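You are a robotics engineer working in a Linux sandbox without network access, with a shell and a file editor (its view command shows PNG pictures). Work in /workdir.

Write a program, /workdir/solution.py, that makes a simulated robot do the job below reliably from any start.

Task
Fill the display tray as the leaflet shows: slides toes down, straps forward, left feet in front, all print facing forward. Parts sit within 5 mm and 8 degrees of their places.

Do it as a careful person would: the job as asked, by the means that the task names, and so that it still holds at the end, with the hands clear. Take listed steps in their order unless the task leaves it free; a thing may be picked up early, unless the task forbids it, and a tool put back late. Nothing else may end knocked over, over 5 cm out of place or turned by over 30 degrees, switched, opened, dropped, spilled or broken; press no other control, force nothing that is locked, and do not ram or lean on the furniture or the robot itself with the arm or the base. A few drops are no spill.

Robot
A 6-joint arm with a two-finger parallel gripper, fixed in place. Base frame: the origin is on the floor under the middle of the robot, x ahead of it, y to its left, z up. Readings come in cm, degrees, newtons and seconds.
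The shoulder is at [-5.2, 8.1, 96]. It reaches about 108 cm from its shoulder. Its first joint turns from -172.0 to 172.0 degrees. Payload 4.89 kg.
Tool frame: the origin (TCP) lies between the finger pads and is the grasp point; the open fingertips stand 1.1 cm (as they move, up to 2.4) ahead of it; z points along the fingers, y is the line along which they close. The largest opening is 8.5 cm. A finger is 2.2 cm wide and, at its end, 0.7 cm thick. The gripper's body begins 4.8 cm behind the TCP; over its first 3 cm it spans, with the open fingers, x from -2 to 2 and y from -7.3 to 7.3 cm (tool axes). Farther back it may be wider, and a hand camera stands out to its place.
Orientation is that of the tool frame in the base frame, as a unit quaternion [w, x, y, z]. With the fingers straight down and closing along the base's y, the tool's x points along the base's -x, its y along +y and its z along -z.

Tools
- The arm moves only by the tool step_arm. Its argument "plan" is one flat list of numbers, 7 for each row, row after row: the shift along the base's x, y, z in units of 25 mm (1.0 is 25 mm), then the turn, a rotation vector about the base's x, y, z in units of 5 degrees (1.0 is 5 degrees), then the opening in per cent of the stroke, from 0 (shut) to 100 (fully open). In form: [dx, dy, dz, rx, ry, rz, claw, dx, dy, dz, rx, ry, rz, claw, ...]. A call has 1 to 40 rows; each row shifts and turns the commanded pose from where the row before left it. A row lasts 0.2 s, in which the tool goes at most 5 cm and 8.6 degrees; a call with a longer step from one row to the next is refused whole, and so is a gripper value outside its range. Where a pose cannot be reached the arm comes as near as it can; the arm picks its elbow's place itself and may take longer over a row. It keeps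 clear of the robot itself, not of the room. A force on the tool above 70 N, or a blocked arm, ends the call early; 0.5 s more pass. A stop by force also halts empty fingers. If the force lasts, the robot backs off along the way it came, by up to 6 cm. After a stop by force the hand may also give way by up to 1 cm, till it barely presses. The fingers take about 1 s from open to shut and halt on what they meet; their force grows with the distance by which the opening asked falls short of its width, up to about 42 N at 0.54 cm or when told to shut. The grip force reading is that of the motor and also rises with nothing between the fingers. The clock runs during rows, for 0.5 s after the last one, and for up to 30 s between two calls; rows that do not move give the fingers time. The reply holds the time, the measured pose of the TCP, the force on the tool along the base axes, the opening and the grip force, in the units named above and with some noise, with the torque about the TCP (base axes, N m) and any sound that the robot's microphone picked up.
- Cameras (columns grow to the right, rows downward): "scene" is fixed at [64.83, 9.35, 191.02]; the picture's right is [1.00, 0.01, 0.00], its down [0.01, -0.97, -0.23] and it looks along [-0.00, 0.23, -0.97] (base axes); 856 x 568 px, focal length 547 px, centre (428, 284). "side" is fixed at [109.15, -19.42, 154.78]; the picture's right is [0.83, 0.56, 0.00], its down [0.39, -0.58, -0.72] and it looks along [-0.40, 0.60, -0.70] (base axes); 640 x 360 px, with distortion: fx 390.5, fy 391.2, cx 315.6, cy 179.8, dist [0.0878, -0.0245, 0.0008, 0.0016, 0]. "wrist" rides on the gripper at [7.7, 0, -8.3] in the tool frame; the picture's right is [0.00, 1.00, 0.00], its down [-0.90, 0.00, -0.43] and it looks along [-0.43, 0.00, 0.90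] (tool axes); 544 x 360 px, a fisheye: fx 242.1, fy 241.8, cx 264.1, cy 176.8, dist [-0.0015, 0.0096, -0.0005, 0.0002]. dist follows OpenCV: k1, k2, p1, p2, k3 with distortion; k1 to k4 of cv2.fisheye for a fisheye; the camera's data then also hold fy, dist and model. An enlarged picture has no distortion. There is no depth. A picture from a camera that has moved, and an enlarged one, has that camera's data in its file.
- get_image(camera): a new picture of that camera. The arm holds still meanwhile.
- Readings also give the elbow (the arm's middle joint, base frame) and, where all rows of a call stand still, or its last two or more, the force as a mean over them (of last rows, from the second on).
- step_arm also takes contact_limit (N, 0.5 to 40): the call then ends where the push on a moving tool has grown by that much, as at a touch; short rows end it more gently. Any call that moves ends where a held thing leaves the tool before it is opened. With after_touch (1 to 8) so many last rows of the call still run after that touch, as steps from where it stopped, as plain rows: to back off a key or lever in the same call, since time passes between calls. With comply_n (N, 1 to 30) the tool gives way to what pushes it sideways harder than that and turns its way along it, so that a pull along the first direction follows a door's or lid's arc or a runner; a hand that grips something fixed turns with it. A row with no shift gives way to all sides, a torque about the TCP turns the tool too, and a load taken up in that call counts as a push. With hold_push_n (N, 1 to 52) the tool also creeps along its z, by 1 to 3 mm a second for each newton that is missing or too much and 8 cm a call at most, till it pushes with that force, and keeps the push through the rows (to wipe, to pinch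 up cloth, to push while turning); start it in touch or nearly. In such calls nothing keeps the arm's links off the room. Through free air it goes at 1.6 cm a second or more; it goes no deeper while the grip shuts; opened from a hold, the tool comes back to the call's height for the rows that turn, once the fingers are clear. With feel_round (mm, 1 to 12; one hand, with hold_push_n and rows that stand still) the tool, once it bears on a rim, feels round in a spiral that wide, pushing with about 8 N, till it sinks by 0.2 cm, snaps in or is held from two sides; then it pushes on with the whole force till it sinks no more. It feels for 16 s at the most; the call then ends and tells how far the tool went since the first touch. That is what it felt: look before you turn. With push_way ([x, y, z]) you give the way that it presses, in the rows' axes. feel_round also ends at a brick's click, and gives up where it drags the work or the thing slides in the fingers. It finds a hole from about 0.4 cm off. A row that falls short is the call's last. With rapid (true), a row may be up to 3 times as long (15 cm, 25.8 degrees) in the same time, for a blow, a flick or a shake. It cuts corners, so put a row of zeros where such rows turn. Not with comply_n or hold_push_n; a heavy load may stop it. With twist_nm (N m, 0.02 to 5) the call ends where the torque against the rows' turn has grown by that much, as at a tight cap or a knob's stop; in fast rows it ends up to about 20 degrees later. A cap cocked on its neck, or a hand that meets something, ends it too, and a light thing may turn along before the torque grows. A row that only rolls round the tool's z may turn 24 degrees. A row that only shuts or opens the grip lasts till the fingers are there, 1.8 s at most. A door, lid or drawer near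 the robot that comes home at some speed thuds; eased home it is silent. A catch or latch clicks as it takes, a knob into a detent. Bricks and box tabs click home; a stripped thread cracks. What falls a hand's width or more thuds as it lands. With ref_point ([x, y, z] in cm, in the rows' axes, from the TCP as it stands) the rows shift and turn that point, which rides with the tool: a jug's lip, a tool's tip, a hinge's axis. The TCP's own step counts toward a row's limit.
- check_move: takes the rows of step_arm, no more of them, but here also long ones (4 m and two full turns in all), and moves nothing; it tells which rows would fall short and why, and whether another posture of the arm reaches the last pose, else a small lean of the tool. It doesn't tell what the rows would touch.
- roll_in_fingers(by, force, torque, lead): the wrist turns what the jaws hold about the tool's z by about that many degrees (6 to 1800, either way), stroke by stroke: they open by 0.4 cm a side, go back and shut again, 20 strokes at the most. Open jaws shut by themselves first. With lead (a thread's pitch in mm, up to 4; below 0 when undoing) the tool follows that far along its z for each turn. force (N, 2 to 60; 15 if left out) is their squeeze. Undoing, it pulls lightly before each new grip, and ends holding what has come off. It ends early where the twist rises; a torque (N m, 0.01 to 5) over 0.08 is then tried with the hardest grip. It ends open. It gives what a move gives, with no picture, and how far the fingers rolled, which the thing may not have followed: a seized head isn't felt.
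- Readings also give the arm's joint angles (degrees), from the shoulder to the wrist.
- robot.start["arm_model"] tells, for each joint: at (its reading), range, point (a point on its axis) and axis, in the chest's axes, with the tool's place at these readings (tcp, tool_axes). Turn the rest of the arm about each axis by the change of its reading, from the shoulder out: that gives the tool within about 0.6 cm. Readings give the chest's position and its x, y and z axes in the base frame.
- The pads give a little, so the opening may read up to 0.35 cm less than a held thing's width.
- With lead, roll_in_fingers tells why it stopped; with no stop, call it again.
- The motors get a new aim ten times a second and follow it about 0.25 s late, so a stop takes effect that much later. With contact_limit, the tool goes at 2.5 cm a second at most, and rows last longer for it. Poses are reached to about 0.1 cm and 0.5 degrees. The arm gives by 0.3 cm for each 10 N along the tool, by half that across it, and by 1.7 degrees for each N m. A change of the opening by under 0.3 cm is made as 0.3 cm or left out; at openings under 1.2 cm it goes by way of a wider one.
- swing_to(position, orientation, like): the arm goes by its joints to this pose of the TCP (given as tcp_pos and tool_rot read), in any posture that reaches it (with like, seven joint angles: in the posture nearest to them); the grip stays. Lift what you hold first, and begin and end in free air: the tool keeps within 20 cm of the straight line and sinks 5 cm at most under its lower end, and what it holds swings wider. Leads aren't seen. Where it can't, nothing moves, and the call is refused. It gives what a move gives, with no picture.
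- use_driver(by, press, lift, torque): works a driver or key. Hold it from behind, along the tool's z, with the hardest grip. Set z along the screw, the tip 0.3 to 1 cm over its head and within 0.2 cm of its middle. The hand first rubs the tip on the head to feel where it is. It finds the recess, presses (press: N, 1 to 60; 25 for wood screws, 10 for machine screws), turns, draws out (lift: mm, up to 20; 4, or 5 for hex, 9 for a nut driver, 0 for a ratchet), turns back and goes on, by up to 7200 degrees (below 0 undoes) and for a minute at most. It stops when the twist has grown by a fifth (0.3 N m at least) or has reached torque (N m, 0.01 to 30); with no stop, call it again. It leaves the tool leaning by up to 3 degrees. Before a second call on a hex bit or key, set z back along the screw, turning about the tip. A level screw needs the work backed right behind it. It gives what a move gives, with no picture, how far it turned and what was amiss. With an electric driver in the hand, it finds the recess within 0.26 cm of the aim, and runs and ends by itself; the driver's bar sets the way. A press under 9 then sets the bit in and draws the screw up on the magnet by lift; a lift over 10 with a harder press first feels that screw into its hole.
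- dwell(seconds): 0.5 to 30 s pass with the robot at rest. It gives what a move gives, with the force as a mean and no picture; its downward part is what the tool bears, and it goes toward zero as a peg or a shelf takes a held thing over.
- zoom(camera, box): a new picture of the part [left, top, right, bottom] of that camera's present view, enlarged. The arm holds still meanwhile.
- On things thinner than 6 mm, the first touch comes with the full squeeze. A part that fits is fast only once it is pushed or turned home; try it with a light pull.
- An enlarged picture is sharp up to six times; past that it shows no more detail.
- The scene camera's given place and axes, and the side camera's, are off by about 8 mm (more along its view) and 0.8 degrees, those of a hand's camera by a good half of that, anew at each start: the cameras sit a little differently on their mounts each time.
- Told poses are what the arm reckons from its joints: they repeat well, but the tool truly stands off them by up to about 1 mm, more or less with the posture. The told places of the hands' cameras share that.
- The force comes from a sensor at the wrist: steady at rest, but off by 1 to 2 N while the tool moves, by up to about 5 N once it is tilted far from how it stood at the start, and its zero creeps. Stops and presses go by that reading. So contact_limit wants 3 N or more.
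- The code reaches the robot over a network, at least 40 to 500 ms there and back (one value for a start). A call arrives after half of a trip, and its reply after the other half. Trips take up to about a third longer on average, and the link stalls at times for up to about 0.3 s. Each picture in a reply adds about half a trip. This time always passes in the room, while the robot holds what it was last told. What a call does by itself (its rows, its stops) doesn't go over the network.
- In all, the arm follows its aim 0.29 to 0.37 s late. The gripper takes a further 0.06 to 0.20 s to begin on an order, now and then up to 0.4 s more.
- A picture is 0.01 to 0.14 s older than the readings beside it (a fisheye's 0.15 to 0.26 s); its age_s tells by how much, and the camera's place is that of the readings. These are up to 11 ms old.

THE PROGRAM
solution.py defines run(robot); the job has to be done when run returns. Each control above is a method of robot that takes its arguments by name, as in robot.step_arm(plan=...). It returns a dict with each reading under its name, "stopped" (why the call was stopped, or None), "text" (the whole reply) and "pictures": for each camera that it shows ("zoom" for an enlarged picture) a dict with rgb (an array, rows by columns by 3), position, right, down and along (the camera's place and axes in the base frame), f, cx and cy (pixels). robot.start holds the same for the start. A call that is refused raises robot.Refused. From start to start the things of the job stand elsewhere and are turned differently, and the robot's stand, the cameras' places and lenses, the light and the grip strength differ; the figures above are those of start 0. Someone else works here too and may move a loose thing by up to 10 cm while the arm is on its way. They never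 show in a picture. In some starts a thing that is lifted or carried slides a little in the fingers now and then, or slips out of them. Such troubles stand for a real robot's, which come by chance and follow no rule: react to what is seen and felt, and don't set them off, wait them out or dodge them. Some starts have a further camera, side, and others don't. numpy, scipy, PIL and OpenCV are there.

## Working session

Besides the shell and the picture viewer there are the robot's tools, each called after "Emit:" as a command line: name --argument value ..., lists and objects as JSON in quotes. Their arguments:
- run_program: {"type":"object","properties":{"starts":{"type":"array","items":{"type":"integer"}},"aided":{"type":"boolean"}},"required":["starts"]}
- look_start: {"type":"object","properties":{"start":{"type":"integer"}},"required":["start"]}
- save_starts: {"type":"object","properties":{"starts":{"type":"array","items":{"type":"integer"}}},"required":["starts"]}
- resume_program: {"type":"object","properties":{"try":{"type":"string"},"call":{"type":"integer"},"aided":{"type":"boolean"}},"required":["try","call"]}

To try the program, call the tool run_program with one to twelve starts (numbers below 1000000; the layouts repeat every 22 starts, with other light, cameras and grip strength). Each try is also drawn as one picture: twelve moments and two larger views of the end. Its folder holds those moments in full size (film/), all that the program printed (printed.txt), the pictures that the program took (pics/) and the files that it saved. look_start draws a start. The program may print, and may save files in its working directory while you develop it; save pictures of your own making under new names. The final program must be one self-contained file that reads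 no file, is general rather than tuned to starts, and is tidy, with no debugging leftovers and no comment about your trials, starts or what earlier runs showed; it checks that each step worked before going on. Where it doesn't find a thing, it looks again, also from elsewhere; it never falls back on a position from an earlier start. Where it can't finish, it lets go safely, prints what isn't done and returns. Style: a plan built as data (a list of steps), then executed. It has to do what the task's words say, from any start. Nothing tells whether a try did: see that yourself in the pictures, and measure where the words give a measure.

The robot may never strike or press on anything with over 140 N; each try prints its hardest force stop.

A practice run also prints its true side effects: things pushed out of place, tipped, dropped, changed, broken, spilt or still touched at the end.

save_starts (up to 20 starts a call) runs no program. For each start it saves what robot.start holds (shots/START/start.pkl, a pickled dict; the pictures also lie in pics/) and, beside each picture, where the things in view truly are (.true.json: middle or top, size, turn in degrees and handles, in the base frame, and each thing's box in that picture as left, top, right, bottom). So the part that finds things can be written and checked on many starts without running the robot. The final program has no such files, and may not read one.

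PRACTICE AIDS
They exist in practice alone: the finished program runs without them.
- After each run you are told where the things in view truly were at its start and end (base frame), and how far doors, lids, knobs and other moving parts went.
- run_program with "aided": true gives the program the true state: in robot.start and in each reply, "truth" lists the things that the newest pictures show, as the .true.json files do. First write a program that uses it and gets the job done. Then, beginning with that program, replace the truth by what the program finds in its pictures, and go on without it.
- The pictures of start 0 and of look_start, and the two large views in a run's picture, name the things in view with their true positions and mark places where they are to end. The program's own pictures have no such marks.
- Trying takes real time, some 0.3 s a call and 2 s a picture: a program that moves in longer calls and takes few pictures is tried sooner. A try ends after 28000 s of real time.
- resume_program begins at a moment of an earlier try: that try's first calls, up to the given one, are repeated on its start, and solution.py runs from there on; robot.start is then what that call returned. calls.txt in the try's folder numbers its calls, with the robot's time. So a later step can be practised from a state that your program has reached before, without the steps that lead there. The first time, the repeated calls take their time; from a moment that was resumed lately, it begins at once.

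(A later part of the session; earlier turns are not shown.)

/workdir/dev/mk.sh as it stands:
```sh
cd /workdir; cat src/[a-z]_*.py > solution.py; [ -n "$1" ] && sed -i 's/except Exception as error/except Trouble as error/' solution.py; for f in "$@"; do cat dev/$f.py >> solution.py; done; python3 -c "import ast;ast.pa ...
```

```bash
cd /workdir; cat src/f_slides.py src/g_job.py
```

```text
# -------------------------------------------------------------------------------------- the slides

def side_hold(y, tilt, roll, flip, gap, width):
    """Tilted toward the toe and rolled to one side, with the fingers' corners just over the table."""
    axes = turn(Y, roll) @ turn(X, tilt) @ DOWN @ turn(Z, 90 + flip)
    tips = np.vstack([fingertips(gap), fingertips(0.6 * width)])
    pose = axes @ shift(z=-fingertip(0.6 * width))
    return Hold(shift(0, y, 0.3 - apply(pose, tips)[:, 2].min()) @ pose, gap, width)


HEEL_HOLDS = [side_hold(-4.6, tilt, 0, 0, 6.0, 4.3) for tilt in (45, 52, 40)]
CARRY_HOLDS = [side_hold(1.0, tilt, roll, flip, 7.4, 5.55) for roll in (0, 20, -20)
               for tilt in (0, 15, -15, 30, -30, 40, -40) for flip in (0, 180)]


class Slide(Part):
    """A slide is stood up by its heel. Where the hand can't get at the heel, it is first laid elsewhere."""

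    stages = ([(16, -0.35), (4, -0.35), (1.8, 0.08), (-0.1, 0.08)],)
    ends, checks, least_share = (-1, 1.6), ((0, 5), (90, 38)), 0.24
    tolerance = (0.42, 0.7, 0.6, 5.5, 8, 6)
    mendings, footprint = HEEL_HOLDS, (7, 16.5)

    def __init__(self, cell, name, colour, foot):
        seat = shift(COLUMNS[colour], SOLE_Y[foot], FLOOR + 7.45) @ turn(X, -90) @ turn(Y, 180)
        super().__init__(cell, name, seat, ((-2.3, -7.45, 0), (2.3, -1.3, 2)),
                         ((-2.9, -1.3, 0), (2.9, 4.1, 4.8)), ((-2.8, 4.1, 0), (2.8, 7.45, 2.4)))
        self.colour, self.foot, self.appearance = colour, foot, slide_appearance(colour, foot)
        self.cues = self.loose_cues = slide_cues(colour, foot)
        self.spot = None                         # where it is to be laid

    def candidates(self, views):
        found = scan(views, slide_pattern(self.colour), at(self.tray.pose), 60, np.arange(0, 180, 6), 0.4, 3)
        return [pose for score, pose in found if score > 0.5]

    def examine(self, pose):
        """Look at the slide of this colour that lies there, and read which foot it is."""
        view = self.cell.look_down(at(pose) + 2 * Z, 25, 12)
        (score, pose), = scan([view], slide_pattern(self.colour), at(pose), 4, np.arange(0, 180, 5), 0.3)
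        pose, _ = max((fit([view], self.cues, pose @ turn(Z, k), ON_TABLE) for k in (0, 180)), key=share_of)
        match = read_foot(view, pose)
        slide = self.cell.parts[f"{self.colour} {max(match, key=match.get)} slide"]
        if score < 0.6 or match[slide.foot] < 0.55:
            return False
        slide.locate(fit([view], slide.cues, pose, ON_TABLE, (0.3, 0.2, 0.12))[0])
        return slide is self

    def room(self, hold, pose):
        tool = pose @ hold.pose
        room = min(self.cell.room(shift(z=z) @ tool, hold.gap, self) for z in (0, 2.5, 5))
        return min(room, 2) - self.times_tried(tool)

    def ranked(self, holds, pose, least):
        """The holds for which the hand has room, best first."""
        rooms = [min(self.room(hold, pose), 1.2) - 0.01 * k for k, hold in enumerate(holds)]
        return [holds[k] for k in np.argsort(rooms)[::-1] if rooms[k] > least]

    def ease(self):
        if self.pose is None:
            return -99
        return 2 if self.ranked(HEEL_HOLDS, self.pose, 0.5) else min(1, max(self.room(h, self.pose) for h in CARRY_HOLDS))

    def suits(self, spot, holds):
        return any(all(self.room(hold, spot @ turn(Z, swing)) > 1.2 for swing in (-5, 5)) for hold in holds)

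    def choose_hold(self):
        """The hold, and the spot to lay the slide on if it can't go to the tray with that hold."""
        for hold in self.ranked(HEEL_HOLDS, self.pose, 0.5):
            return hold, None
        bare = self.cell.bare_spots(self)
        for least, next_holds in product((0.3, -0.3), (HEEL_HOLDS[:1], CARRY_HOLDS[:2])):
            suits = cache(lambda k: self.suits(bare[k], next_holds))
            for hold, k in product(self.ranked(CARRY_HOLDS, self.pose, least), range(len(bare))):
                if suits(k) and self.room(hold, bare[k]) > 0.8:
                    return hold, bare[k]
        self.astray = True
        raise Trouble("the hand has no room to take it")

    def take(self):
        self.find()
        cell, (hold, self.spot) = self.cell, self.choose_hold()
        cell.travel(drawn_in(shift(z=6) @ self.pose @ hold.pose), hold.gap)
        pose, share = fit([cell.snap(at(self.pose), 12)], self.cues, self.pose, (0.5, 0.5, 0, 0, 0, 3))
        if share < 0.25 or norm(at(pose) - at(self.pose)) > 0.7:
            raise Trouble("it has moved")
        if cell.lower(self.pose @ hold.pose, limit=6) > 0.5:
            self.tried += [self.pose @ hold.pose] * 2
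            raise Trouble("the fingers met something over it")
        self.seize(hold, self.spot is None)
        cell.rise(6)
        self.sight()

    def sight(self, radius=12):
        """Measure how the slide, squeezed as it is, lies in the fingers; it may have swung. Returns the view."""
        view = self.cell.snap(apply(self.pose, (0, 1 + radius - 12, 2)), radius)
        squeeze = self.grip @ np.diag([1, self.cell.arm.width / self.hold.width, 1, 1]) @ self.local
        parts = [apply(squeeze, part) for part in SLIDE_PARTS[self.foot]]

        def fitted(swing, spread=(0.2, 0.6, 0.3, 6, 1, 2)):
            start = about((0, 0, 1.2), turn(Y, swing)) @ self.local
            return fit([view], lambda eye: [(self.colour, outline(parts, eye))], start, spread, held=True)

        local, share = fitted(0, (0.2, 0.6, 0.05, 4, 1, 2))
        if share < 0.65:
            local, share = max(map(fitted, range(-36, 37, 12)), key=share_of)
        if share > 0.5:
            swing, self.local = norm(rotation_vector(local @ self.grip)), local
            if swing > 8:
                self.spot, self.ready = None, self.ready and self.grip[1, 2] > 0.6 and reachable(self.entry)
        return view

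    def goal(self, height, behind=0.0, aside=0.0):
        """Near the floor the toe is swung back to the wall. Further forward, the slide would lean, or stop the clip."""
        swing = about((0, -2, 0), turn(X, -2 if height < 3 else 0))
        return super().goal(height, behind, aside) @ self.local @ swing @ self.grip

    def align(self):
        if not self.tray.track(self.sight(20)):
            raise Trouble("the tray has moved")
        if not self.ready:
            raise Trouble("it has swung in the fingers")

    def set_down(self):
        spot, self.spot = self.spot, None
        self.lay(self.rest() if spot is None else spot)

    def push_back(self):
        """Reach under the seated slide's strap with the shut fingers, and push its sole to the wall behind it."""
        fingers = turn(X, 75) @ DOWN @ turn(Z, 90) @ shift(z=-fingertip(0.3))
        before, behind = (self.target @ shift(0, -0.6, z) @ fingers for z in (2.9, 2.1))
        self.approach(before, 0.3)
        self.cell.lower(behind, limit=6)
        self.cell.go([before, before @ shift(z=-4), before @ shift(z=-8)])

    def lies_well(self):
        return self.pose[2, 2] > 0.97 and at(self.pose)[2] < TABLE + 0.6 and bool(self.ease() > -0.3)

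    @cached_property
    def holds(self):
        """Across the heel, the middle and the toe, and across the heel's thickness, from all round."""
        places = [(shift(0, y, 1) @ turn(Y, roll), gap, width, abs(y) / 25 + abs(roll) / 100)
                  for y, gap, width in ((-4.6, 6.0, 4.3), (1.0, 7.4, 5.55), (5.2, 7.2, 5.4)) for roll in (0, 20, -20)]
        places += [(shift(0, -4.8, 1) @ turn(Y, 90), 4.0, 1.9, 0.3)]
        holds = []
        for (place, gap, width, cost), tilt, flip in product(places, range(0, 360, 15), (0, 180)):
            pose = place @ turn(X, tilt) @ DOWN @ turn(Z, 90 + flip) @ shift(z=0.9 - fingertip(width))
            if self.leaves_room(pose, gap) and self.laid(pose):
                holds.append(Hold(pose, gap, width, cost + self.laid(pose)[0][0] / 12))
        return holds

    def measure(self, views):
        middle = apply(self.seat, (0, 0, 2.36))[:2]

        def cues(eye):
            marks = outline(SLIDE_PARTS[self.foot], eye)
            points, eye = apply(self.seat, marks[:, :3]), apply(self.seat, eye)
            at_rim = points + (eye - points) * np.maximum(RIM - points[:, 2:], 0) / (eye[2] - points[:, 2:])
            return [(self.colour, marks[np.all(abs(at_rim[:, :2] - middle) < (3.1, 2.55), axis=1)])]
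        return fit(views, cues, self.target @ shift(z=-0.2), (0.4, 0.3, 0.4, 6, 4, 4), (1, 0.8, 0.5, 0.3, 0.2, 0.12))


# ----------------------------------------------------------------------------------------- the job

class Job(Cell):
    """The tray, the parts and the steps that fill it."""

    def __init__(self, robot):
        super().__init__(robot)
        self.tray = Tray(self)
        self.unknown = Thing(self, ((-130, -130, 0), (130, 130, 18)))
        self.unknown.locate(shift(z=TABLE))
        self.leaflet = Thing(self, *LEAFLET_BOUNDS)
        self.overview, self.busy_with = [], None
        long_stand, header_stand = (Thing(self, ((-10, -1.8, 0), (10, 1.8, HOLDER_HEIGHT))) for _ in range(2))
        rack = Thing(self, ((-5.6, -5.4, 0), (5.6, 5.4, HOLDER_HEIGHT)))
        rail = Rail(self)
        parts = [LongDivider(self, "long divider", long_stand), Header(self, "header", header_stand),
                 Star(self, "star", rail)]
        parts += [ShortDivider(self, f"{side} short divider", column, rack) for side, column in SHORT_SIDES.items()]
        parts += [Slide(self, f"{colour} {foot} slide", colour, foot) for colour in COLUMNS for foot in SOLE_Y]
        parts += [Clip(self, f"{colour} clip", colour, shift(x, WALL / 2 - TRAY_Y, RIM), rail)
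                  for colour, x in COLUMNS.items()]
        self.parts = {part.name: part for part in parts}
        self.plates = Thing(self, PLATES_BOUNDS)

    def find_tray(self):
        for azimuth in (None, 0, 45, 90, -45, -90):
            if azimuth is None:
                view = self.look_overhead()
            else:
                view = self.look_down(SHOULDER + 70 * heading(azimuth) - 22 * Z, 48, 40)
            if self.tray.sight(view) and self.tray.sight(self.look_down(at(self.tray.pose), 48, 40)):
                self.overview = self.tray.calibrate()
            if self.overview:
                return
        raise Trouble("the tray is not to be found")

    def look_round(self, azimuth=0, pitch=12):
        return [self.tray.look(azimuth, pitch, 46, 34, spot=(x, 0, 2)) for x in (30, 0, -30)]

    def lookouts(self, part):
        """Fresh sets of views in which to look for a part."""
        if part.pose is not None:
            yield self.look_about(at(on_table(part.pose)), (0, 10), 35, 42, 28)
        for azimuth, pitch in ((0, 12), (25, 35)):
            self.overview = self.look_round(azimuth, pitch)
            yield self.overview

    def survey(self):
        self.overview += self.look_round()
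        for name in ("header", "long divider", "middle short divider", "star"):
            self.parts[name].stand(self.parts[name].candidates(self.overview)[0])
        behind, yaws = apply(self.tray.pose, (36, 20, 0)), yaw_of(self.tray.pose) + span(-24, 24, 3)
        self.leaflet.locate(scan(self.overview, LEAFLET_PATTERN, behind, 14, yaws, 0.5)[0][1])
        (score, pose), = scan(self.overview, PLATES_PATTERN, apply(self.tray.pose, (52, -6, 0)), 10, yaws, 0.5)
        self.plates.locate(pose if score > 0.3 else None)
        self.unknown.locate(None)
        spots = [(slide, pose) for slide in (self.parts[f"{colour} left slide"] for colour in COLUMNS)
                 for pose in slide.candidates(self.overview)[:2]]
        for slide, pose in sorted(spots, key=lambda spot: -bearing(outward(at(spot[1])))):
            slide.examine(pose)
        rail = self.parts["star"].holder
        _, found = rail.inspect()
        for colour in COLUMNS:
            self.parts[f"{colour} clip"].locate(found.get(colour, rail.pose) @ shift(z=CLIP_ON_RAIL))

    def bare_spots(self, part):
        """Poses, nearest first, at which a part's footprint lies on bare table."""
        half, step, centre = 120, 0.5, at(self.tray.pose)
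        table = sum(plan_view(self.overview, name, shift(*centre), half, step)[0] for name in ("wood", *COLUMNS))
        taken = cv2.erode(cv2.blur(np.minimum(table, 1).astype(np.float32), (4, 4)), np.ones((4, 4))) < 0.55
        points = centre + step * (grid(range(2 * half + 1), range(2 * half + 1), [half])[:, [1, 0, 2]] - half)
        for box in self.obstacles(part):
            taken |= distance_to(points + 0.5 * Z, [box]).reshape(taken.shape) < 0.6
        spots, place = [], apply(part.pose, part.middle)
        for swing in range(-165, 181, 15):
            yaw, footprint = yaw_of(self.tray.pose) + swing, np.zeros((61, 61), np.uint8)
            cv2.fillConvexPoly(footprint, np.int32(cv2.boxPoints(((30.5, 30.5), np.divide(part.footprint, step), yaw))), 1)
            bare = cv2.dilate(taken.astype(np.uint8), footprint, borderValue=1)[::4, ::4] == 0
            spots += [(norm(point - place) + abs(swing) / 8, shift(*point) @ turn(Z, yaw))
                      for point in points.reshape(*taken.shape, 3)[::4, ::4][bare]]
        return [pose for _, pose in sorted(spots, key=lambda item: item[0])]

    def draw_tray_near(self):
        """Slide the tray toward the robot if the header or the star could not be reached in their places."""
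        tray, divider = self.tray, self.parts["long divider"]
        for _ in range(3):
            lack = 0.6 - min(solve_arm(shift(z=part.stages[-1][0][0]) @ part.target @ part.usual.pose)[1]
                             for part in (self.parts["header"], self.parts["star"]))
            if lack <= 0:
                return
            boxes, inward = self.obstacles(tray, divider, divider.holder), bearing(-outward(at(tray.pose)))
            points = apply(tray.pose, tray.points(1.5))
            ways = [(lack + 0.4) / np.cos(np.radians(a)) * heading(inward + a) for a in (0, 12, -12, 24, -24)]
            tray.drag(max(ways, key=lambda way: min(2.5, distance_to(points + way, boxes).min())))
        raise Trouble("the tray stays out of reach")

    def install(self, *names):
        """Put those of these parts in their places that aren't there yet, the easiest first."""
        while waiting := [self.parts[name] for name in names if not self.parts[name].done]:
            if self.busy_with not in waiting:
                self.busy_with = max(waiting, key=lambda part: part.ease())
            if not any(self.busy_with.advance() for _ in range(12)):
                raise Trouble("it does not sit well")
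            self.busy_with = None

    def review(self):
        """Look over the filled tray, and mark each part that doesn't seem to sit well as not done."""
        left, above, front, right = self.tray.views(((-90, 38), (0, 5), (0, 50), (90, 38)), 35, 21)
        for part in self.parts.values():
            if not isinstance(part, Divider):
                part.judge([left, above, right] if isinstance(part, Slide) else [above, front])

    def persist(self, action, arguments):
        """Do a step of the plan, and take it up again after each trouble. Returns the last trouble if it fails."""
        trouble = None
        for _ in range(TRIES):
            try:
                if trouble:
                    self.recover()
                return action(self, *arguments)
            except Exception as error:
                trouble = f"{self.busy_with.name}: {error}" if self.busy_with else str(error)
        return trouble

    def note_loss(self):
        """Feel whether the fingers still hold their part. If not, it is astray."""
        part = self.held
        if part:
            with suppress(EmptyHand):
                self.arm.grip(0)
                return
            part.locate(part.pose, astray=True)
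        self.arm.grip(max(self.arm.gap, min(self.arm.width + 1.5, STROKE)))

    def recover(self):
        """After a trouble: get clear, and find the tray again."""
        self.note_loss()
        self.arm.follow([drawn_in(pose) for pose in straight(self.arm.pose, shift(z=6) @ self.arm.pose, 1.5)], touch=15)
        if self.unknown.pose is None:
            self.tray.find()

    def give_up(self):
        """Set down whatever the fingers hold, on bare table if it can be, and lift the hand clear."""
        self.note_loss()
        if part := self.held:
            with suppress(Trouble):
                way = next((at(spot) - apply(part.pose, part.middle) for spot in self.bare_spots(part)), np.zeros(3))
                self.travel(drawn_in(shift(*way[:2], 4 - part.height_at(part.pose)) @ self.arm.pose))
            with suppress(Trouble):
                self.lower(shift(z=-part.height_at(part.pose)) @ self.arm.pose)
            part.locate(part.pose)
            self.arm.grip(STROKE)
        with suppress(Trouble):
            self.rise(10)


TRIES = 9
SHORT_DIVIDERS = [f"{side} short divider" for side in SHORT_SIDES]
RIGHT_FEET, LEFT_FEET, CLIPS = ([f"{colour} {kind}" for colour in COLUMNS] for kind in ("right slide", "left slide", "clip"))
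PLAN = [
    ("find the tray", Job.find_tray, []),
    ("find the parts", Job.survey, []),
    ("long divider", Job.install, ["long divider"]),
    ("tray within reach", Job.draw_tray_near, []),
    ("short dividers", Job.install, SHORT_DIVIDERS),
    ("right feet in the back row", Job.install, RIGHT_FEET),
    ("left feet in the front row", Job.install, LEFT_FEET),
    ("size clips", Job.install, CLIPS),
    ("header", Job.install, ["header"]),
    ("star", Job.install, ["star"]),
    ("look over the tray", Job.review, []),
    ("put right what has shifted", Job.install, RIGHT_FEET + LEFT_FEET + CLIPS + ["header", "star"]),
]


def run(robot):
    job = Job(robot)
    for number, (_, action, arguments) in enumerate(PLAN):
        if trouble := job.persist(action, arguments):
            job.give_up()
            print(f"Stopped ({trouble}). Not done: {', '.join(step[0] for step in PLAN[number:])}.")
            return
    print("The tray is filled.")
```

```bash
cd /workdir; cat dev/wrap.py dev/mkm.py dev/d_card.py dev/jb.py dev/sub.py dev/ev.sh dev/cv.sh dev/camp.sh; ls dev; df -h /workdir /tmp | cat
```

```text
# ---- development logging
import pickle as _pk, sys as _sys, time as _tm, traceback as _tb
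np.set_printoptions(suppress=True,linewidth=220,precision=2)
_LOG=open('log.txt','w'); _ST=dict(n=0,views=[],truth={},job=None,clock=0,fits=[],rel=None,sits=[])
def _p(*a): print(f"[{_ST['n']} {_ST['clock']:.0f}s]",*a,file=_LOG,flush=True)
def _d(a,b): d=inv(b)@a; return np.r_[at(d),rotation_vector(d)].round(2)
def _who(k=2):
    f=_sys._getframe(k); out=[]
    while f and len(out)<2:
        if f.f_code.co_name not in ('g','fit','scan','<genexpr>','<listcomp>','_tinit','<lambda>','_vinit'): out.append(f.f_code.co_name)
        f=f.f_back
    return '<'.join(out)
def _truth(T):
    j=_ST['job']; H=j and j.held
    for t in T or []:
        v=np.r_[t['centre'],t['yaw'],t['tilt']]; nm=t['name']
        if H and norm(v[:3]-apply(H.pose,H.bounds.mean((0,1))))<2.5 and ((H.colour or 'divider') in nm):
            if _ST['rel'] is None or _ST['rel'][0] is not H: _ST['rel']=(H,None)
            rel=np.r_[apply(inv(j.arm.pose),v[:3]),v[4]-np.degrees(np.arccos(np.clip(H.pose[2,2],-1,1)))]
            if _ST['rel'][1] is not None and (norm(rel[:3]-_ST['rel'][1][:3])>.22): _p('   SLIP',H.name,_ST['rel'][1],rel)
            _ST['rel']=(H,rel); _p('   held',nm[:12],'centre err',apply(inv(H.pose),v[:3])-(H.bounds.max((0,1))+H.bounds.min((0,1)))/2,'tilt err',round(rel[3]))
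            _ST['truth'].pop(nm,None); continue
        if 'short' in nm: continue
        o=_ST['truth'].get(nm)
        ch=o is not None and (norm(v[:3]-o[:3])>.25 or abs(v[3:]-o[3:]).max()>2)
        if ch: _p('   MOVED' if norm(v[:3]-o[:3])>1.5 else '   truth',nm[:14],v,'from',o)
        if o is None or ch: _ST['truth'][nm]=v
    if not H: _ST['rel']=None
class _Robot:
    def __init__(s,r): s._r=r; s.start=r.start; s.Refused=r.Refused
    def __getattr__(s,n):
        def f(**k):
            r=getattr(s._r,n)(**k); _ST['n']+=1; _ST['clock']=r.get('clock',_ST['clock'])
            if r.get('stopped'): _p('   STOP',r['stopped'][11:15],'touch' if 'changed by as' in r['stopped'] else r['stopped'][15:80],r.get('wrist_force'),'w',r['width'])
            if n=='step_arm' and not r.get('stopped') and ('short' in r['text'] or 'reach' in r['text']): _p('   SHORT',r['text'][:400].replace('\n',' '))
            if 'leant' in r['text']: _p('   LEANT',[l for l in r['text'].split('\n') if 'leant' in l])
            if n=='zoom': _ST['tr']=r.get('truth'); _truth(r.get('truth'))
            return r
        return f
_vi=View.__init__
def _vinit(s,picture,camera,tool=None,gap=None):
    _vi(s,picture,camera,tool,gap); s.k=len(_ST['views'])
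    _ST['views'].append(dict(n=_ST['n'],pic={k:v for k,v in picture.items() if k!='rgb'},tool=tool,gap=gap,truth=_ST.get('tr'),who=_who(3),tray=None if _ST['job'] is None else _ST['job'].tray.pose))
View.__init__=_vinit
_fit=fit
def fit(views,cues,pose,spread,*a,**k):
    r=_fit(views,cues,pose,spread,*a,**k); _p('  fit',_who(),[v.k for v in views],_d(r[0],pose),round(r[1],2))
    _ST['fits'].append(dict(who=_who(),n=_ST['n'],part=_ST.get('part'),share=r[1],views=[v.k for v in views],start=pose,pose=r[0],held=k.get('held',False),marks=[cues(at(inv(inv(v.pose)@(v.tool@r[0] if k.get('held') else r[0])))) for v in views])); return r
_scan=scan
def scan(*a,**k):
    r=_scan(*a,**k); _p('  scan',_who(),a[1][0][0],[(round(s,2),at(p)[:2].round(1).tolist(),round(yaw_of(p))) for s,p in r]); return r
def _trace(cls,name,show):
    f=getattr(cls,name)
    def g(s,*a,**k):
        r=f(s,*a,**k); t=show(s,a,r)
        if t!='': _p(' ',name,_who(),t)
        return r
    g.__name__=name; setattr(cls,name,g)
_trace(Cell,'lower',lambda s,a,r:f'left {r:.2f} off {_d(s.arm.pose,a[-1])} F {s.arm.force} w {s.arm.width}')
_trace(Arm,'grip',lambda s,a,r:f'{a[0]:.1f} -> {r}')
_trace(Slide,'choose_hold',lambda s,a,r:f'heel {HEEL_HOLDS.index(r[0])}' if r[1] is None else f'carry {CARRY_HOLDS.index(r[0])} room {s.room(r[0],s.pose):.1f} to {_d(r[1],s.cell.tray.pose)[[0,1,5]]}')
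def _sat(s,a,r):
    T=[t for t in _ST.get('tr') or [] if norm(np.array(t['centre'])-apply(s.pose,(s.bounds.max((0,1))+s.bounds.min((0,1)))/2))<1.5 and (s.colour or 'divider') in t['name']]
    c=apply(inv(s.cell.tray.pose),np.array(T[0]['centre'])) if T else None
    return f"{s.name} {r} err {_d(s.pose,s.target)} true {c} {T and (round(T[0]['yaw']-yaw_of(s.cell.tray.pose)),T[0]['tilt'])}"
_trace(Part,'sits',_sat)
_ji=Job.__init__
def _jinit(s,robot): _ji(s,robot); _ST['job']=s
Job.__init__=_jinit
_ti=Trouble.__init__
def _tinit(s,*a): _ti(s,*a); _p('TROUBLE',a,_who())
Trouble.__init__=_tinit
def _save():
    j=_ST['job']; ix=lambda b: None if b is None else -1 if b is j.arm else j.things.index(b)
    _pk.dump(dict(things=[(ix(t.base),t.local) for t in j.things],flags=[{k:getattr(t,k) for k in ('astray','done','home','ready') if hasattr(t,k)} for t in j.things],cam=(j.wrist.error,j.wrist.gain),overview=[v.k for v in j.overview],gap=j.arm.gap),open(f'state_{_ST["n"]:04d}.pkl','wb'))
_ip=Part.advance
def _ipart(part):
    if _ST.get('part')!=part.name: _p('STEP',part.name); _ST['part']=part.name
    _save(); return _ip(part)
Part.advance=_ipart
def _terr(s):
    c=apply(s.pose,s.middle); key=s.name.replace(' slide','-foot').replace(' clip',' size').split()[-2:]
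    T=[t for v in _ST['views'][-4:] for t in v['truth'] or [] if all(k in t['name'] for k in key)]
    t=min(T,key=lambda t:norm(t['centre']-c)) if T else None
    return f"at {apply(inv(s.tray.pose),c).round(1)} tilt {np.degrees(np.arccos(np.clip(s.pose[2,2],-1,1))):.0f} true {t and t['tilt']} err {t and apply(inv(s.pose),t['centre'])-s.middle}"
_trace(Part,'hunt',lambda s,a,r:_terr(s))
_trace(Part,'best_hold',lambda s,a,r:f"cost {r[0].cost:.2f} gap {r[0].gap:.1f} tip {at(r[0].pose@shift(z=2.4)).round(1)} way {r[0].pose[:3,2].round(2)} world {r[1][:3,2].round(2)} room {s.cell.room(r[1],r[0].gap,s):.1f}")
_trace(Part,'seize_seated',lambda s,a,r:'mend'); _trace(Slide,'push_back',lambda s,a,r:'mend')
_trace(Part,'rest',lambda s,a,r:f"{apply(inv(s.tray.pose),at(r)).round(1)} z {r[:3,2].round(2)}")
_trace(Arm,'load',lambda s,a,r:f'{r:.2f} w {s.width}')
_trace(Card,'held_side',lambda s,a,r:r)
_trace(Card,'sight_standing',lambda s,a,r:f'{r:.2f} true {[apply(inv(a[0]),np.array(t["centre"]))[:2].round(2) for t in _ST["tr"] or [] if "divider" in t["name"] and norm(t["centre"][:2]-at(a[0])[:2])<4]}')
_trace(Part,'judge',lambda s,a,r:f"{s.name} {s.done} {_d(r[0],s.target)} {r[1]:.2f}" if 'review' in _who(3) else '')
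_run=run
def run(robot):
    t0=_tm.process_time()
    try: _run(_Robot(robot))
    except Exception: _p(_tb.format_exc()); print(_tb.format_exc()[-160:])
    _T=_ST.get('tr') or []
    _P=[tpose for t in _T if 'tray' in t['name'] for tpose in [shift(*t['centre'][:2],TABLE)@turn(Z,t['yaw'])]]
    if _P:
        _E=[(t['name'].replace('-foot toddler slide','')[:12],*(apply(inv(_P[0]),t['centre'])[:2]-(COLUMNS[t['name'].split()[0]],2.46 if 'right' in t['name'] else -3.11)).round(2).tolist(),t['tilt']) for t in _T if 'slide' in t['name']]
        _p('FINAL',' '.join(f'{x:+.1f}{y:+.1f}/{k}' for n,x,y,k in _E))
    _p('END cpu',round(_tm.process_time()-t0),'rss',__import__('resource').getrusage(0).ru_maxrss//1000); j=_ST['job']
    _pk.dump(dict(views=_ST['views'],fits=_ST['fits'],cam=(j.wrist.error,j.wrist.gain,j.overhead.error,j.overhead.gain),things=[(getattr(t,'name',None),t.pose) for t in j.things]),open('dev.pkl','wb'))
# usage: mkm.py driver.py RUN:START:N ... [+module]  -> solution.py that restores whichever state matches the clock
import sys,base64,subprocess,pickle
drv=sys.argv[1]; mods=[a[1:] for a in sys.argv[2:] if a[0]=='+']; SS={}
for a in sys.argv[2:]:
    if a[0]=='+': continue
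    run,st,n=a.split(':'); d=f'/workdir/runs/{int(run):03d}_start{st}'
    t=[float(l.split()[1]) for l in open(d+'/calls.txt') if l.split()[0]==n][0]
    SS[t]=base64.b64encode(open(f'{d}/state_{int(n):04d}.pkl','rb').read())
subprocess.run(['sh','/workdir/dev/mk.sh','wrap',*mods],check=True)
src=open('/workdir/dev/mkres.py').read().split("write(f'''")[1].split("'''+open")[0].replace('{{','{').replace('}}','}')
src=src.replace("S=_pk.loads(_b64.b64decode({base64.b64encode(S)!r}))",f"SS={SS!r}; S=_pk.loads(_b64.b64decode(SS[min(SS,key=lambda t:abs(t-robot.start['clock']))]))")
open('/workdir/solution.py','a').write(src+open(drv).read()); print(list(SS))

TRIES=5
def drive(j):
    p=next(p for p in j.parts.values() if p.astray or p.base is j.arm)
    j.overview=j.look_round()
    print(p.name,j.persist(Job.install,[p.name]))
exec(open('/workdir/dev/rv.py').read().split("if __name__")[0])
class FakeRobot:
    start=dict(tool_rot=[0,0,1,0],tcp_pos=[19,41,108],width=8.5,wrist_force=[0,0,0],stopped=None)
def job_at(run,st,n=None):
    d=f'/workdir/runs/{run:03d}_start{st}'
    f=f'{d}/state_{n:04d}.pkl' if n else sorted(glob.glob(d+'/state_*'))[0]
    S=pickle.load(open(f,'rb')); j=Job(FakeRobot()); D,view=load(run,st)
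    for t,(b,l),fl in zip(j.things,S['things'],S['flags']): t.base=None if b is None else j.arm if b==-1 else j.things[b]; t.local=l; t.__dict__.update(fl)
    j.overview=[view(k) for k in S['overview']]; j.D,j.view=D,view
    return j
def sub(f,a,b):
    f='/workdir/src/'+f if '/' not in f else f
    s=open(f).read(); assert s.count(a)==1,(f,a,s.count(a)); open(f,'w').write(s.replace(a,b))
# usage: ev.sh RUN [pattern]
for r in runs/$(printf %03d $1)_start*; do echo "== $r"; grep -E "${2:-TROUBLE|LEANT|sight_st|MOVED|STOP.*(tool|force|block)|\]   sits.*False|\]   hunt|\]   best_hold| mend$|FINAL|\]   rest|INJECT|held_side|\]   judge.*False|END|Error}" $r/log.txt | sed 's/advance<_ipart//; s/take<advance//; s/rescue<advance//' | cut -c1-190; done
# usage: cv.sh RUN [starts] : digest of a campaign
cd /workdir; R=$(printf %03d $1); shift
for r in runs/${R}_start*; do s=${r##*start}; [ $# -gt 0 ] && ! echo " $* " | grep -q " $s " && continue
echo "== $s $(tail -1 $r/printed.txt | cut -c1-70)"; grep -E "STEP|TROUBLE|\]   hunt|\]   best_hold|held_side|MOVED disp| mend$|STOP row  ?[0-9]+: the held|Error|shove" $r/log.txt | grep -vE "not in the fingers|did not get through" | sed -E 's/[a-z_]+<[a-z_]+//; s/ [0-9]+s\]//; s/ err \[.*//; s/ way \[[^]]*\]//; s/ world \[[^]]*\]//; s/: the held thing.*/ DROP/; s/TROUBLE \(.(.*).,\)/!\1/; s/ +/ /g; s/best_hold cost/BH/; s/held_side/side/; s/STEP/\n/; s/ short divider//; s/the fingers met something on their way to it/met/' | tr '\n' ' ' | cut -c1-${W:-700}; echo; done
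# usage: camp.sh "{name:(lo,hi)}" END SEED
cd /workdir; sh dev/mk.sh wrap drop campA; python3 - "$@" <<'P'
import sys
s=open('solution.py').read().replace('__WHO__',sys.argv[1]).replace('__END__',sys.argv[2]).replace('__SEED__',sys.argv[3]); open('solution.py','w').write(s)
P
arm2.py
base.py
bh.py
camp.sh
campA.py
clut.py
col.py
col2.py
col3.py
collect.py
collect2.py
cv.sh
d1.py
d2.py
d3.py
d_card.py
d_mom.py
d_pry.py
drop.py
drops.py
ds.py
e1.py
ev.sh
fit0.py
he5.npy
he_1.npy
he_12.npy
he_16.npy
he_2.npy
he_3.npy
he_5.npy
he_6.npy
he_7.npy
he_9.npy
held.py
hl.py
holds.py
hull.npy
hunt1.py
hunt2.py
hv.py
jam1.py
jb.py
lay.pkl
lib.py
mk.sh
mkm.py
mkres.py
mont.py
rv.py
smoke.py
st.py
strap1.py
sub.py
t1.py
t10.py
t11.py
t12.py
t13.py
t2.py
t20.py
t21.py
t22.py
t23.py
t24.py
t25.py
t26.py
t3.py
t30.py
t31.py
t32.py
t33.py
t34.py
t4.py
t5.py
t6.py
t7.py
t8.py
t9.py
tx.pkl
wrap.py
zm.py
Filesystem      Size  Used Avail Use% Mounted on
/dev/vda        252G  9.8G   72G  13% /
/dev/vda        252G  9.8G   72G  13% /
```

```bash
cd /workdir; ls runs | sed 's/_start.*//' | uniq -c | tr '\n' ' '; echo; grep -H "MOVED disp" runs/0{2,3,4}*/log.txt | cut -c1-170 | awk -F: '!s[$1]++' | head -30; echo; tail -32 runs/046_start115/log.txt | cut -c1-200 | head -5; grep -n "lower\|load\|MOVED\|TROUBLE" runs/046_start115/log.txt | cut -c1-210 | sed -n 12,40p
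```

```text
      1 002       1 003       1 004       1 005       1 006       1 007       1 008       8 009       3 010       3 011       1 012       1 013       1 014       3 015       6 016       8 017       8 018       4 019       2 020       2 021      10 022       1 023       1 024      10 025       1 026       1 027       1 028       1 029       1 030       1 031      10 032      12 033       1 034      10 035       8 036       1 037       1 038       1 039       1 040       1 041       1 042       1 043       1 044       1 045      10 046       1 047 
runs/021_start6/log.txt:[73 143s]    MOVED display tray [ 53.8  65.8  79.6 -51.    0. ] from [ 57.3  70.8  79.6 -51.    0. ]
runs/022_start102/log.txt:[73 142s]    MOVED display tray [ 56.5  62.5  79.6 -45.    0. ] from [ 58.2  64.6  79.6 -45.    0. ]
runs/022_start103/log.txt:[70 157s]    MOVED display tray [ 59.9  58.5  79.6 -44.    0. ] from [ 65.1  62.   79.6 -44.    0. ]
runs/022_start15/log.txt:[73 134s]    MOVED display tray [ 60.   58.5  79.6 -45.    0. ] from [ 65.1  62.   79.6 -44.    0. ]
runs/022_start7/log.txt:[70 135s]    MOVED display tray [ 60.3  59.3  79.6 -48.    0. ] from [ 64.5  63.9  79.6 -48.    0. ]
runs/025_start102/log.txt:[75 146s]    MOVED display tray [ 56.6  62.5  79.6 -46.    0. ] from [ 58.2  64.6  79.6 -45.    0. ]
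runs/025_start112/log.txt:[29 58s]    MOVED display tray [ 44.9  68.6  79.6 -40.    0. ] from [ 46.4  65.9  79.6 -41.    0. ]
runs/025_start15/log.txt:[74 138s]    MOVED display tray [ 60.   58.5  79.6 -44.    0. ] from [ 65.1  62.   79.6 -44.    0. ]
runs/025_start7/log.txt:[75 144s]    MOVED display tray [ 59.2  60.   79.6 -47.    0. ] from [ 64.5  63.9  79.6 -48.    0. ]
runs/032_start116/log.txt:[71 154s]    MOVED display tray [ 53.6  65.8  79.6 -50.    0. ] from [ 57.3  70.8  79.6 -51.    0. ]
runs/032_start117/log.txt:[83 216s]    MOVED display tray [ 58.3  65.9 102.1  41.    5. ] from [ 64.5  63.9  79.6 -48.    0. ]
runs/033_start123/log.txt:[90 234s]    MOVED display tray [ 48.1  51.1  82.1 159.   16. ] from [ 56.4  57.2  79.6 -48.    0. ]
runs/033_start124/log.txt:[73 155s]    MOVED display tray [ 56.4  62.4  79.6 -45.    0. ] from [ 58.2  64.6  79.6 -45.    0. ]
runs/033_start125/log.txt:[73 170s]    MOVED display tray [ 59.8  58.5  79.6 -44.    0. ] from [ 65.1  62.   79.6 -44.    0. ]
runs/033_start126/log.txt:[92 225s]    MOVED display tray [ 43.3  44.3  82.6 -39.   14. ] from [ 54.8  52.9  79.6 -48.    0. ]
runs/033_start127/log.txt:[89 226s]    MOVED display tray [ 35.3  50.4  82.6 -26.   15. ] from [ 41.9  63.8  79.6 -41.    0. ]
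runs/033_start132/log.txt:[85 211s]    MOVED display tray [ 49.9  44.   81.9 -49.    0. ] from [ 60.   50.8  79.6 -43.    0. ]
runs/033_start134/log.txt:[86 229s]    MOVED display tray [ 35.2  55.3  84.8 -35.    7. ] from [ 46.4  65.9  79.6 -41.    0. ]
runs/035_start124/log.txt:[86 227s]    MOVED display tray [ 59.6  66.9  79.6 -35.    0. ] from [ 58.2  64.6  79.6 -45.    0. ]
runs/035_start127/log.txt:[108 286s]    MOVED display tray [ 43.3  65.3  79.6 -48.    0. ] from [ 41.9  63.8  79.6 -41.    0. ]
runs/035_start134/log.txt:[87 244s]    MOVED display tray [ 47.5  68.1  79.6 -33.    0. ] from [ 46.4  65.9  79.6 -41.    0. ]
runs/036_start124/log.txt:[157 417s]    MOVED display tray [ 55.8  63.1  79.6 -47.    0. ] from [ 58.2  64.6  79.6 -45.    0. ]
runs/036_start125/log.txt:[98 215s]    MOVED display tray [ 59.9  58.4  79.6 -44.    0. ] from [ 65.1  62.   79.6 -44.    0. ]
runs/046_start115/log.txt:[219 410s]    MOVED display tray [ 44.2  51.3  81.1 -50.   15. ] from [ 45.9  52.4  79.6 -51.    0. ]
runs/046_start117/log.txt:[75 142s]    MOVED display tray [ 60.3  59.3  79.6 -50.    0. ] from [ 64.5  63.9  79.6 -48.    0. ]
runs/046_start138/log.txt:[75 147s]    MOVED display tray [ 53.7  66.   79.6 -51.    0. ] from [ 57.3  70.9  79.6 -51.    0. ]
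runs/046_start139/log.txt:[71 138s]    MOVED display tray [ 59.3  60.1  79.6 -48.    0. ] from [ 64.5  63.9  79.6 -48.    0. ]

[373 668s]    held long divider centre err [ 0.78  0.1  -2.19] tilt err -2
[375 672s]    held long divider centre err [ 0.76  0.05 -2.25] tilt err 14
[375 672s]   scan find<recover blue [(0.69, [44.5, 51.4], -50), (0.55, [52.1, 48.9], -98)]
[375 672s]   fit find<recover [119, 120] [-0.08 -0.07  0.    0.    0.    2.02] 0.19
[377 677s]    held long divider centre err [ 0.72  0.04 -2.25] tilt err -1
128:[108 215s]   lower stand_down<set_down left 0.40 off [-0.02  0.04 -0.4  -0.35 -0.14  0.03] F [0.3 0.8 1.1] w 0.26
138:[123 244s]   lower feed<put left -0.07 off [ 0.   -0.01  0.07 -0.42 -0.1   0.22] F [0.71 0.79 0.29] w 0.26
145:[129 252s]   lower feed<put left 5.52 off [ 0.03  0.05 -5.52 -0.37 -0.    0.13] F [-0.4  0.  -1.2] w 0.26
152:[136 264s]   lower feed<put left -0.02 off [-0.07 -0.05  0.02 -0.21 -0.2   0.09] F [-0.04  0.3   0.5 ] w 0.26
160:[142 273s]   lower feed<put left 5.39 off [ 0.02  0.   -5.39 -0.12  0.52  0.32] F [0.1 0.4 0.3] w 0.26
168:[149 284s]   lower feed<put left 3.20 off [-0.    0.06 -3.2   0.35 -0.09  0.13] F [ 0.5 -0.3  0.2] w 0.26
174:[156 295s]   lower feed<put left -0.06 off [ 0.   -0.01  0.06 -0.21  0.05  0.18] F [ 0.62  0.27 -0.45] w 0.26
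181:[162 304s]   lower feed<put left 5.40 off [ 0.04  0.08 -5.4  -0.27  0.2   0.08] F [0.6 0.3 0. ] w 0.26
188:[169 316s]   lower feed<put left 0.00 off [ 0.03 -0.05 -0.   -0.16 -0.1   0.01] F [0.58 0.49 0.08] w 0.26
195:[175 324s]   lower feed<put left 5.45 off [ 0.01  0.07 -5.45 -0.05  0.1  -0.03] F [ 0.7  0.7 -0.2] w 0.26
196:[176 327s] TROUBLE ('it catches on its way in',) put<advance
204:[182 348s]   lower stand_down<set_down left 0.59 off [ 0.08 -0.04 -0.59 -0.14  0.02  0.22] F [-0.3 -0.1  1. ] w 0.26
215:[197 377s]   lower feed<put left 2.66 off [-0.02  0.03 -2.66 -0.15 -0.47 -0.29] F [-0.4  0.7  1.6] w 0.26
222:[204 388s]   lower feed<put left 2.75 off [-0.    0.   -2.75  0.05 -0.06 -0.12] F [0.8 0.2 0.4] w 0.26
229:[211 400s]   lower feed<put left 0.14 off [ 0.02  0.04 -0.14 -0.51  0.09 -0.19] F [-0.62  0.1   2.75] w 0.26
236:[217 407s]   lower feed<put left 6.68 off [-0.02  0.   -6.68  0.   -0.94  0.05] F [-0.7  0.1 -0.9] w 0.26
237:[219 410s]    MOVED display tray [ 44.2  51.3  81.1 -50.   15. ] from [ 45.9  52.4  79.6 -51.    0. ]
242:[219 410s] TROUBLE ('the tray has moved',) align<feed
289:[247 459s] TROUBLE ('the tray is not to be found',) find<recover
335:[275 506s] TROUBLE ('the tray is not to be found',) find<recover
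380:[303 553s] TROUBLE ('the tray is not to be found',) find<recover
425:[331 600s] TROUBLE ('the tray is not to be found',) find<recover
471:[359 648s] TROUBLE ('the tray is not to be found',) find<recover
504:[383 687s]    MOVED long divider [ 31.5  53.1 107.7  -2.   39. ] from [ 45.1  52.6 111.8  -2.    9. ]
507:[385 692s]    MOVED long divider [45.1 51.8 97.8 36.   9. ] from [ 31.5  53.1 107.7  -2.   39. ]
512:[387 694s]    MOVED long divider [42.9 54.1 97.8 37.   9. ] from [45.1 51.8 97.8 36.   9. ]
516:[387 694s] TROUBLE ('the tray is not to be found',) find<recover
519:[390 701s]   lower give_up<run left 3.62 off [ 0.5   0.06 -3.58 -0.1  -0.4  -0.12] F [0.6 1.2 2.7] w 0.26
```

```bash
cd /workdir; cat dev/mkres.py; cat dev/drop.py dev/campA.py; head -c 1500 runs/046_start115/calls.txt; ls runs/046_start115 | head -20; cat runs/046_start115/printed.txt | tail -5
```

```text
# usage: mkres.py RUN START N driver.py [extra dev modules]  -> solution.py that restores the job's state and calls drive(job)
import sys,base64,subprocess,pickle
run,st,n,drv=sys.argv[1:5]
S=open(f'/workdir/runs/{int(run):03d}_start{st}/state_{int(n):04d}.pkl','rb').read()
lens=pickle.load(open('/workdir/shots/0/start.pkl','rb'))
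subprocess.run(['sh','/workdir/dev/mk.sh','wrap',*sys.argv[5:]],check=True)
open('/workdir/solution.py','a').write(f'''

import base64 as _b64
def _restore(robot):
    S=_pk.loads(_b64.b64decode({base64.b64encode(S)!r}))
    st=dict(robot.start); st['pictures']={{**robot.get_image(camera='wrist')['pictures'],**robot.get_image(camera='scene')['pictures']}}; robot.start=st
    j=Job(robot)
    for t,(b,l),f in zip(j.things,S['things'],S['flags']):
        t.base=None if b is None else j.arm if b==-1 else j.things[b]; t.local=l; t.__dict__.update(f)
        if b==-1: t.hold=getattr(t,'usual',HEEL_HOLDS[0])
    j.wrist.error,j.wrist.gain=S['cam']; j.arm.gap=S['gap']
    return j
def _finish(job,first):
    for _, action, arguments in PLAN[first:]:
        if trouble := job.persist(action, arguments):
            job.give_up(); print('Stopped',trouble); return
    print('filled')
def _tr(j,key):
    j.snap(at(j.tray.pose)+10*Z,30)
    T=[t for t in _ST['tr'] if 'tray' in t['name']][0]; P=shift(*T['centre'][:2],TABLE)@turn(Z,T['yaw'])
    return [(t['name'][:12],apply(inv(P),t['centre']).round(2).tolist(),t['tilt']) for t in _ST['tr'] if key in t['name']]
def _run(robot): drive(_restore(robot))
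'''+open(drv).read())


# ---- fault injection: let a held part fall at a chosen row
import random as _rnd
_DR=dict(left=None,rng=_rnd.Random())
_ga=_Robot.__getattr__
def _ga2(s,n):
    f=_ga(s,n)
    if n!='step_arm': return f
    def g(**k):
        j=_ST['job']; rows=np.array(k['plan']).reshape(-1,7)
        if _DR['left'] is None or not j or not j.held or j.arm.gap>0: return f(**k)
        moving=np.flatnonzero(abs(rows[:,:6]).sum(1)>0)
        if _DR['left']>=len(moving): _DR['left']-=len(moving); return f(**k)
        i=moving[_DR['left']]; _DR['left']=None
        rows=np.vstack([rows,np.zeros((3,7))])[:i+3][:40]; rows[i:,6]=min(100,100*(j.arm.width+1.6)/STROKE)
        r=dict(f(plan=rows.ravel().tolist())); r['stopped']='stopped in row: the held thing left the tool'
        _p('INJECT',j.held.name,'at',apply(inv(j.tray.pose),at(j.held.pose))); return r
    return g
_Robot.__getattr__=_ga2

# ---- campaign: drop chosen parts till they have to be hunted
_DR['did']={}
_take=Upright.take
_WHO=__WHO__
def _tk(s):
    if 'seed' not in _DR: _DR['seed']=_DR['rng'].seed(int(1000*norm(at(s.cell.tray.pose)))+__SEED__)
    key=next((k for k in _WHO if k in s.name),None); _DR['left']=None
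    if key and _DR['did'].get(s.name,0)<3 and not s.tried:
        _DR['did'][s.name]=_DR['did'].get(s.name,0)+1; _DR['left']=_DR['rng'].randrange(*_WHO[key]); _p('PLANNED',_DR['left'])
    _take(s)
Upright.take=_tk
PLAN=PLAN[:__END__]
TRIES=14
1 0.2 s zoom
2 3.6 s step_arm
3 3.9 s zoom
4 6.7 s step_arm
5 6.9 s zoom
6 9.3 s step_arm
7 9.6 s zoom
8 13.9 s step_arm
9 14.2 s zoom
10 17.6 s step_arm
11 17.9 s zoom
12 25.6 s step_arm
13 25.9 s zoom
14 30.4 s step_arm
15 30.7 s zoom
16 34.0 s step_arm
17 34.3 s zoom
18 37.4 s step_arm
19 37.6 s zoom
20 58.6 s step_arm
21 58.9 s zoom
22 61.7 s step_arm
23 62.0 s zoom
24 64.2 s step_arm
25 64.5 s zoom
26 67.8 s step_arm
27 68.0 s zoom
28 72.6 s step_arm
29 72.8 s zoom
30 75.9 s step_arm
31 76.2 s zoom
32 79.5 s step_arm
33 79.7 s zoom
34 82.8 s step_arm
35 83.0 s zoom
36 87.0 s step_arm
37 87.3 s zoom
38 89.9 s step_arm
39 90.2 s zoom
40 92.8 s step_arm
41 93.1 s zoom
42 98.0 s step_arm
43 98.3 s zoom
44 101.6 s step_arm
45 103.1 s step_arm
46 105.0 s step_arm
47 106.9 s step_arm
48 110.3 s step_arm
49 110.5 s zoom
50 112.3 s step_arm
51 113.9 s step_arm
52 115.4 s step_arm
53 116.9 s step_arm
54 120.2 s step_arm
55 120.5 s zoom
56 122.6 s step_arm
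57 125.3 s step_arm
58 125.6 s zoom
59 127.3 s step_arm
60 128.8 s step_arm
61 130.3 s step_arm
62 131.8 s step_arm
63 135.1 s step_arm
64 135.4 s zoom
65 137.1 s step_arm
66 138.6 s step_arm
67 140.1 s step_arm
68 141.6 s step_arm
69 143.5 s step_arm
70 146.2 s step_arm
71 146.5 s zoom
72 148.2 s step_arm
73 149.8 s step_arm
74 151.2 s step_arm
75 152.7 s step_arm
76 154.7 s step_arm
77 156.4 s step_arm
78 156.7 s zoom
79 158.4 s step_arm
80 159.9 s step_arm
81 161.4 s step_arm
82 164.7 s step_arm
83 165.0 s zoom
84 166.7 s stepcalls.txt
dev.pkl
film
film.png
log.txt
pics
printed.txt
solution.py
state_0037.pkl
state_0047.pkl
state_0106.pkl
state_0116.pkl
state_0180.pkl
state_0190.pkl
Stopped (long divider: the tray is not to be found). Not done: long divider, tray within reach, short dividers, right feet in the back row, left feet in the front row, size clips, header, star, look over the tray, put right what has shifted.
```

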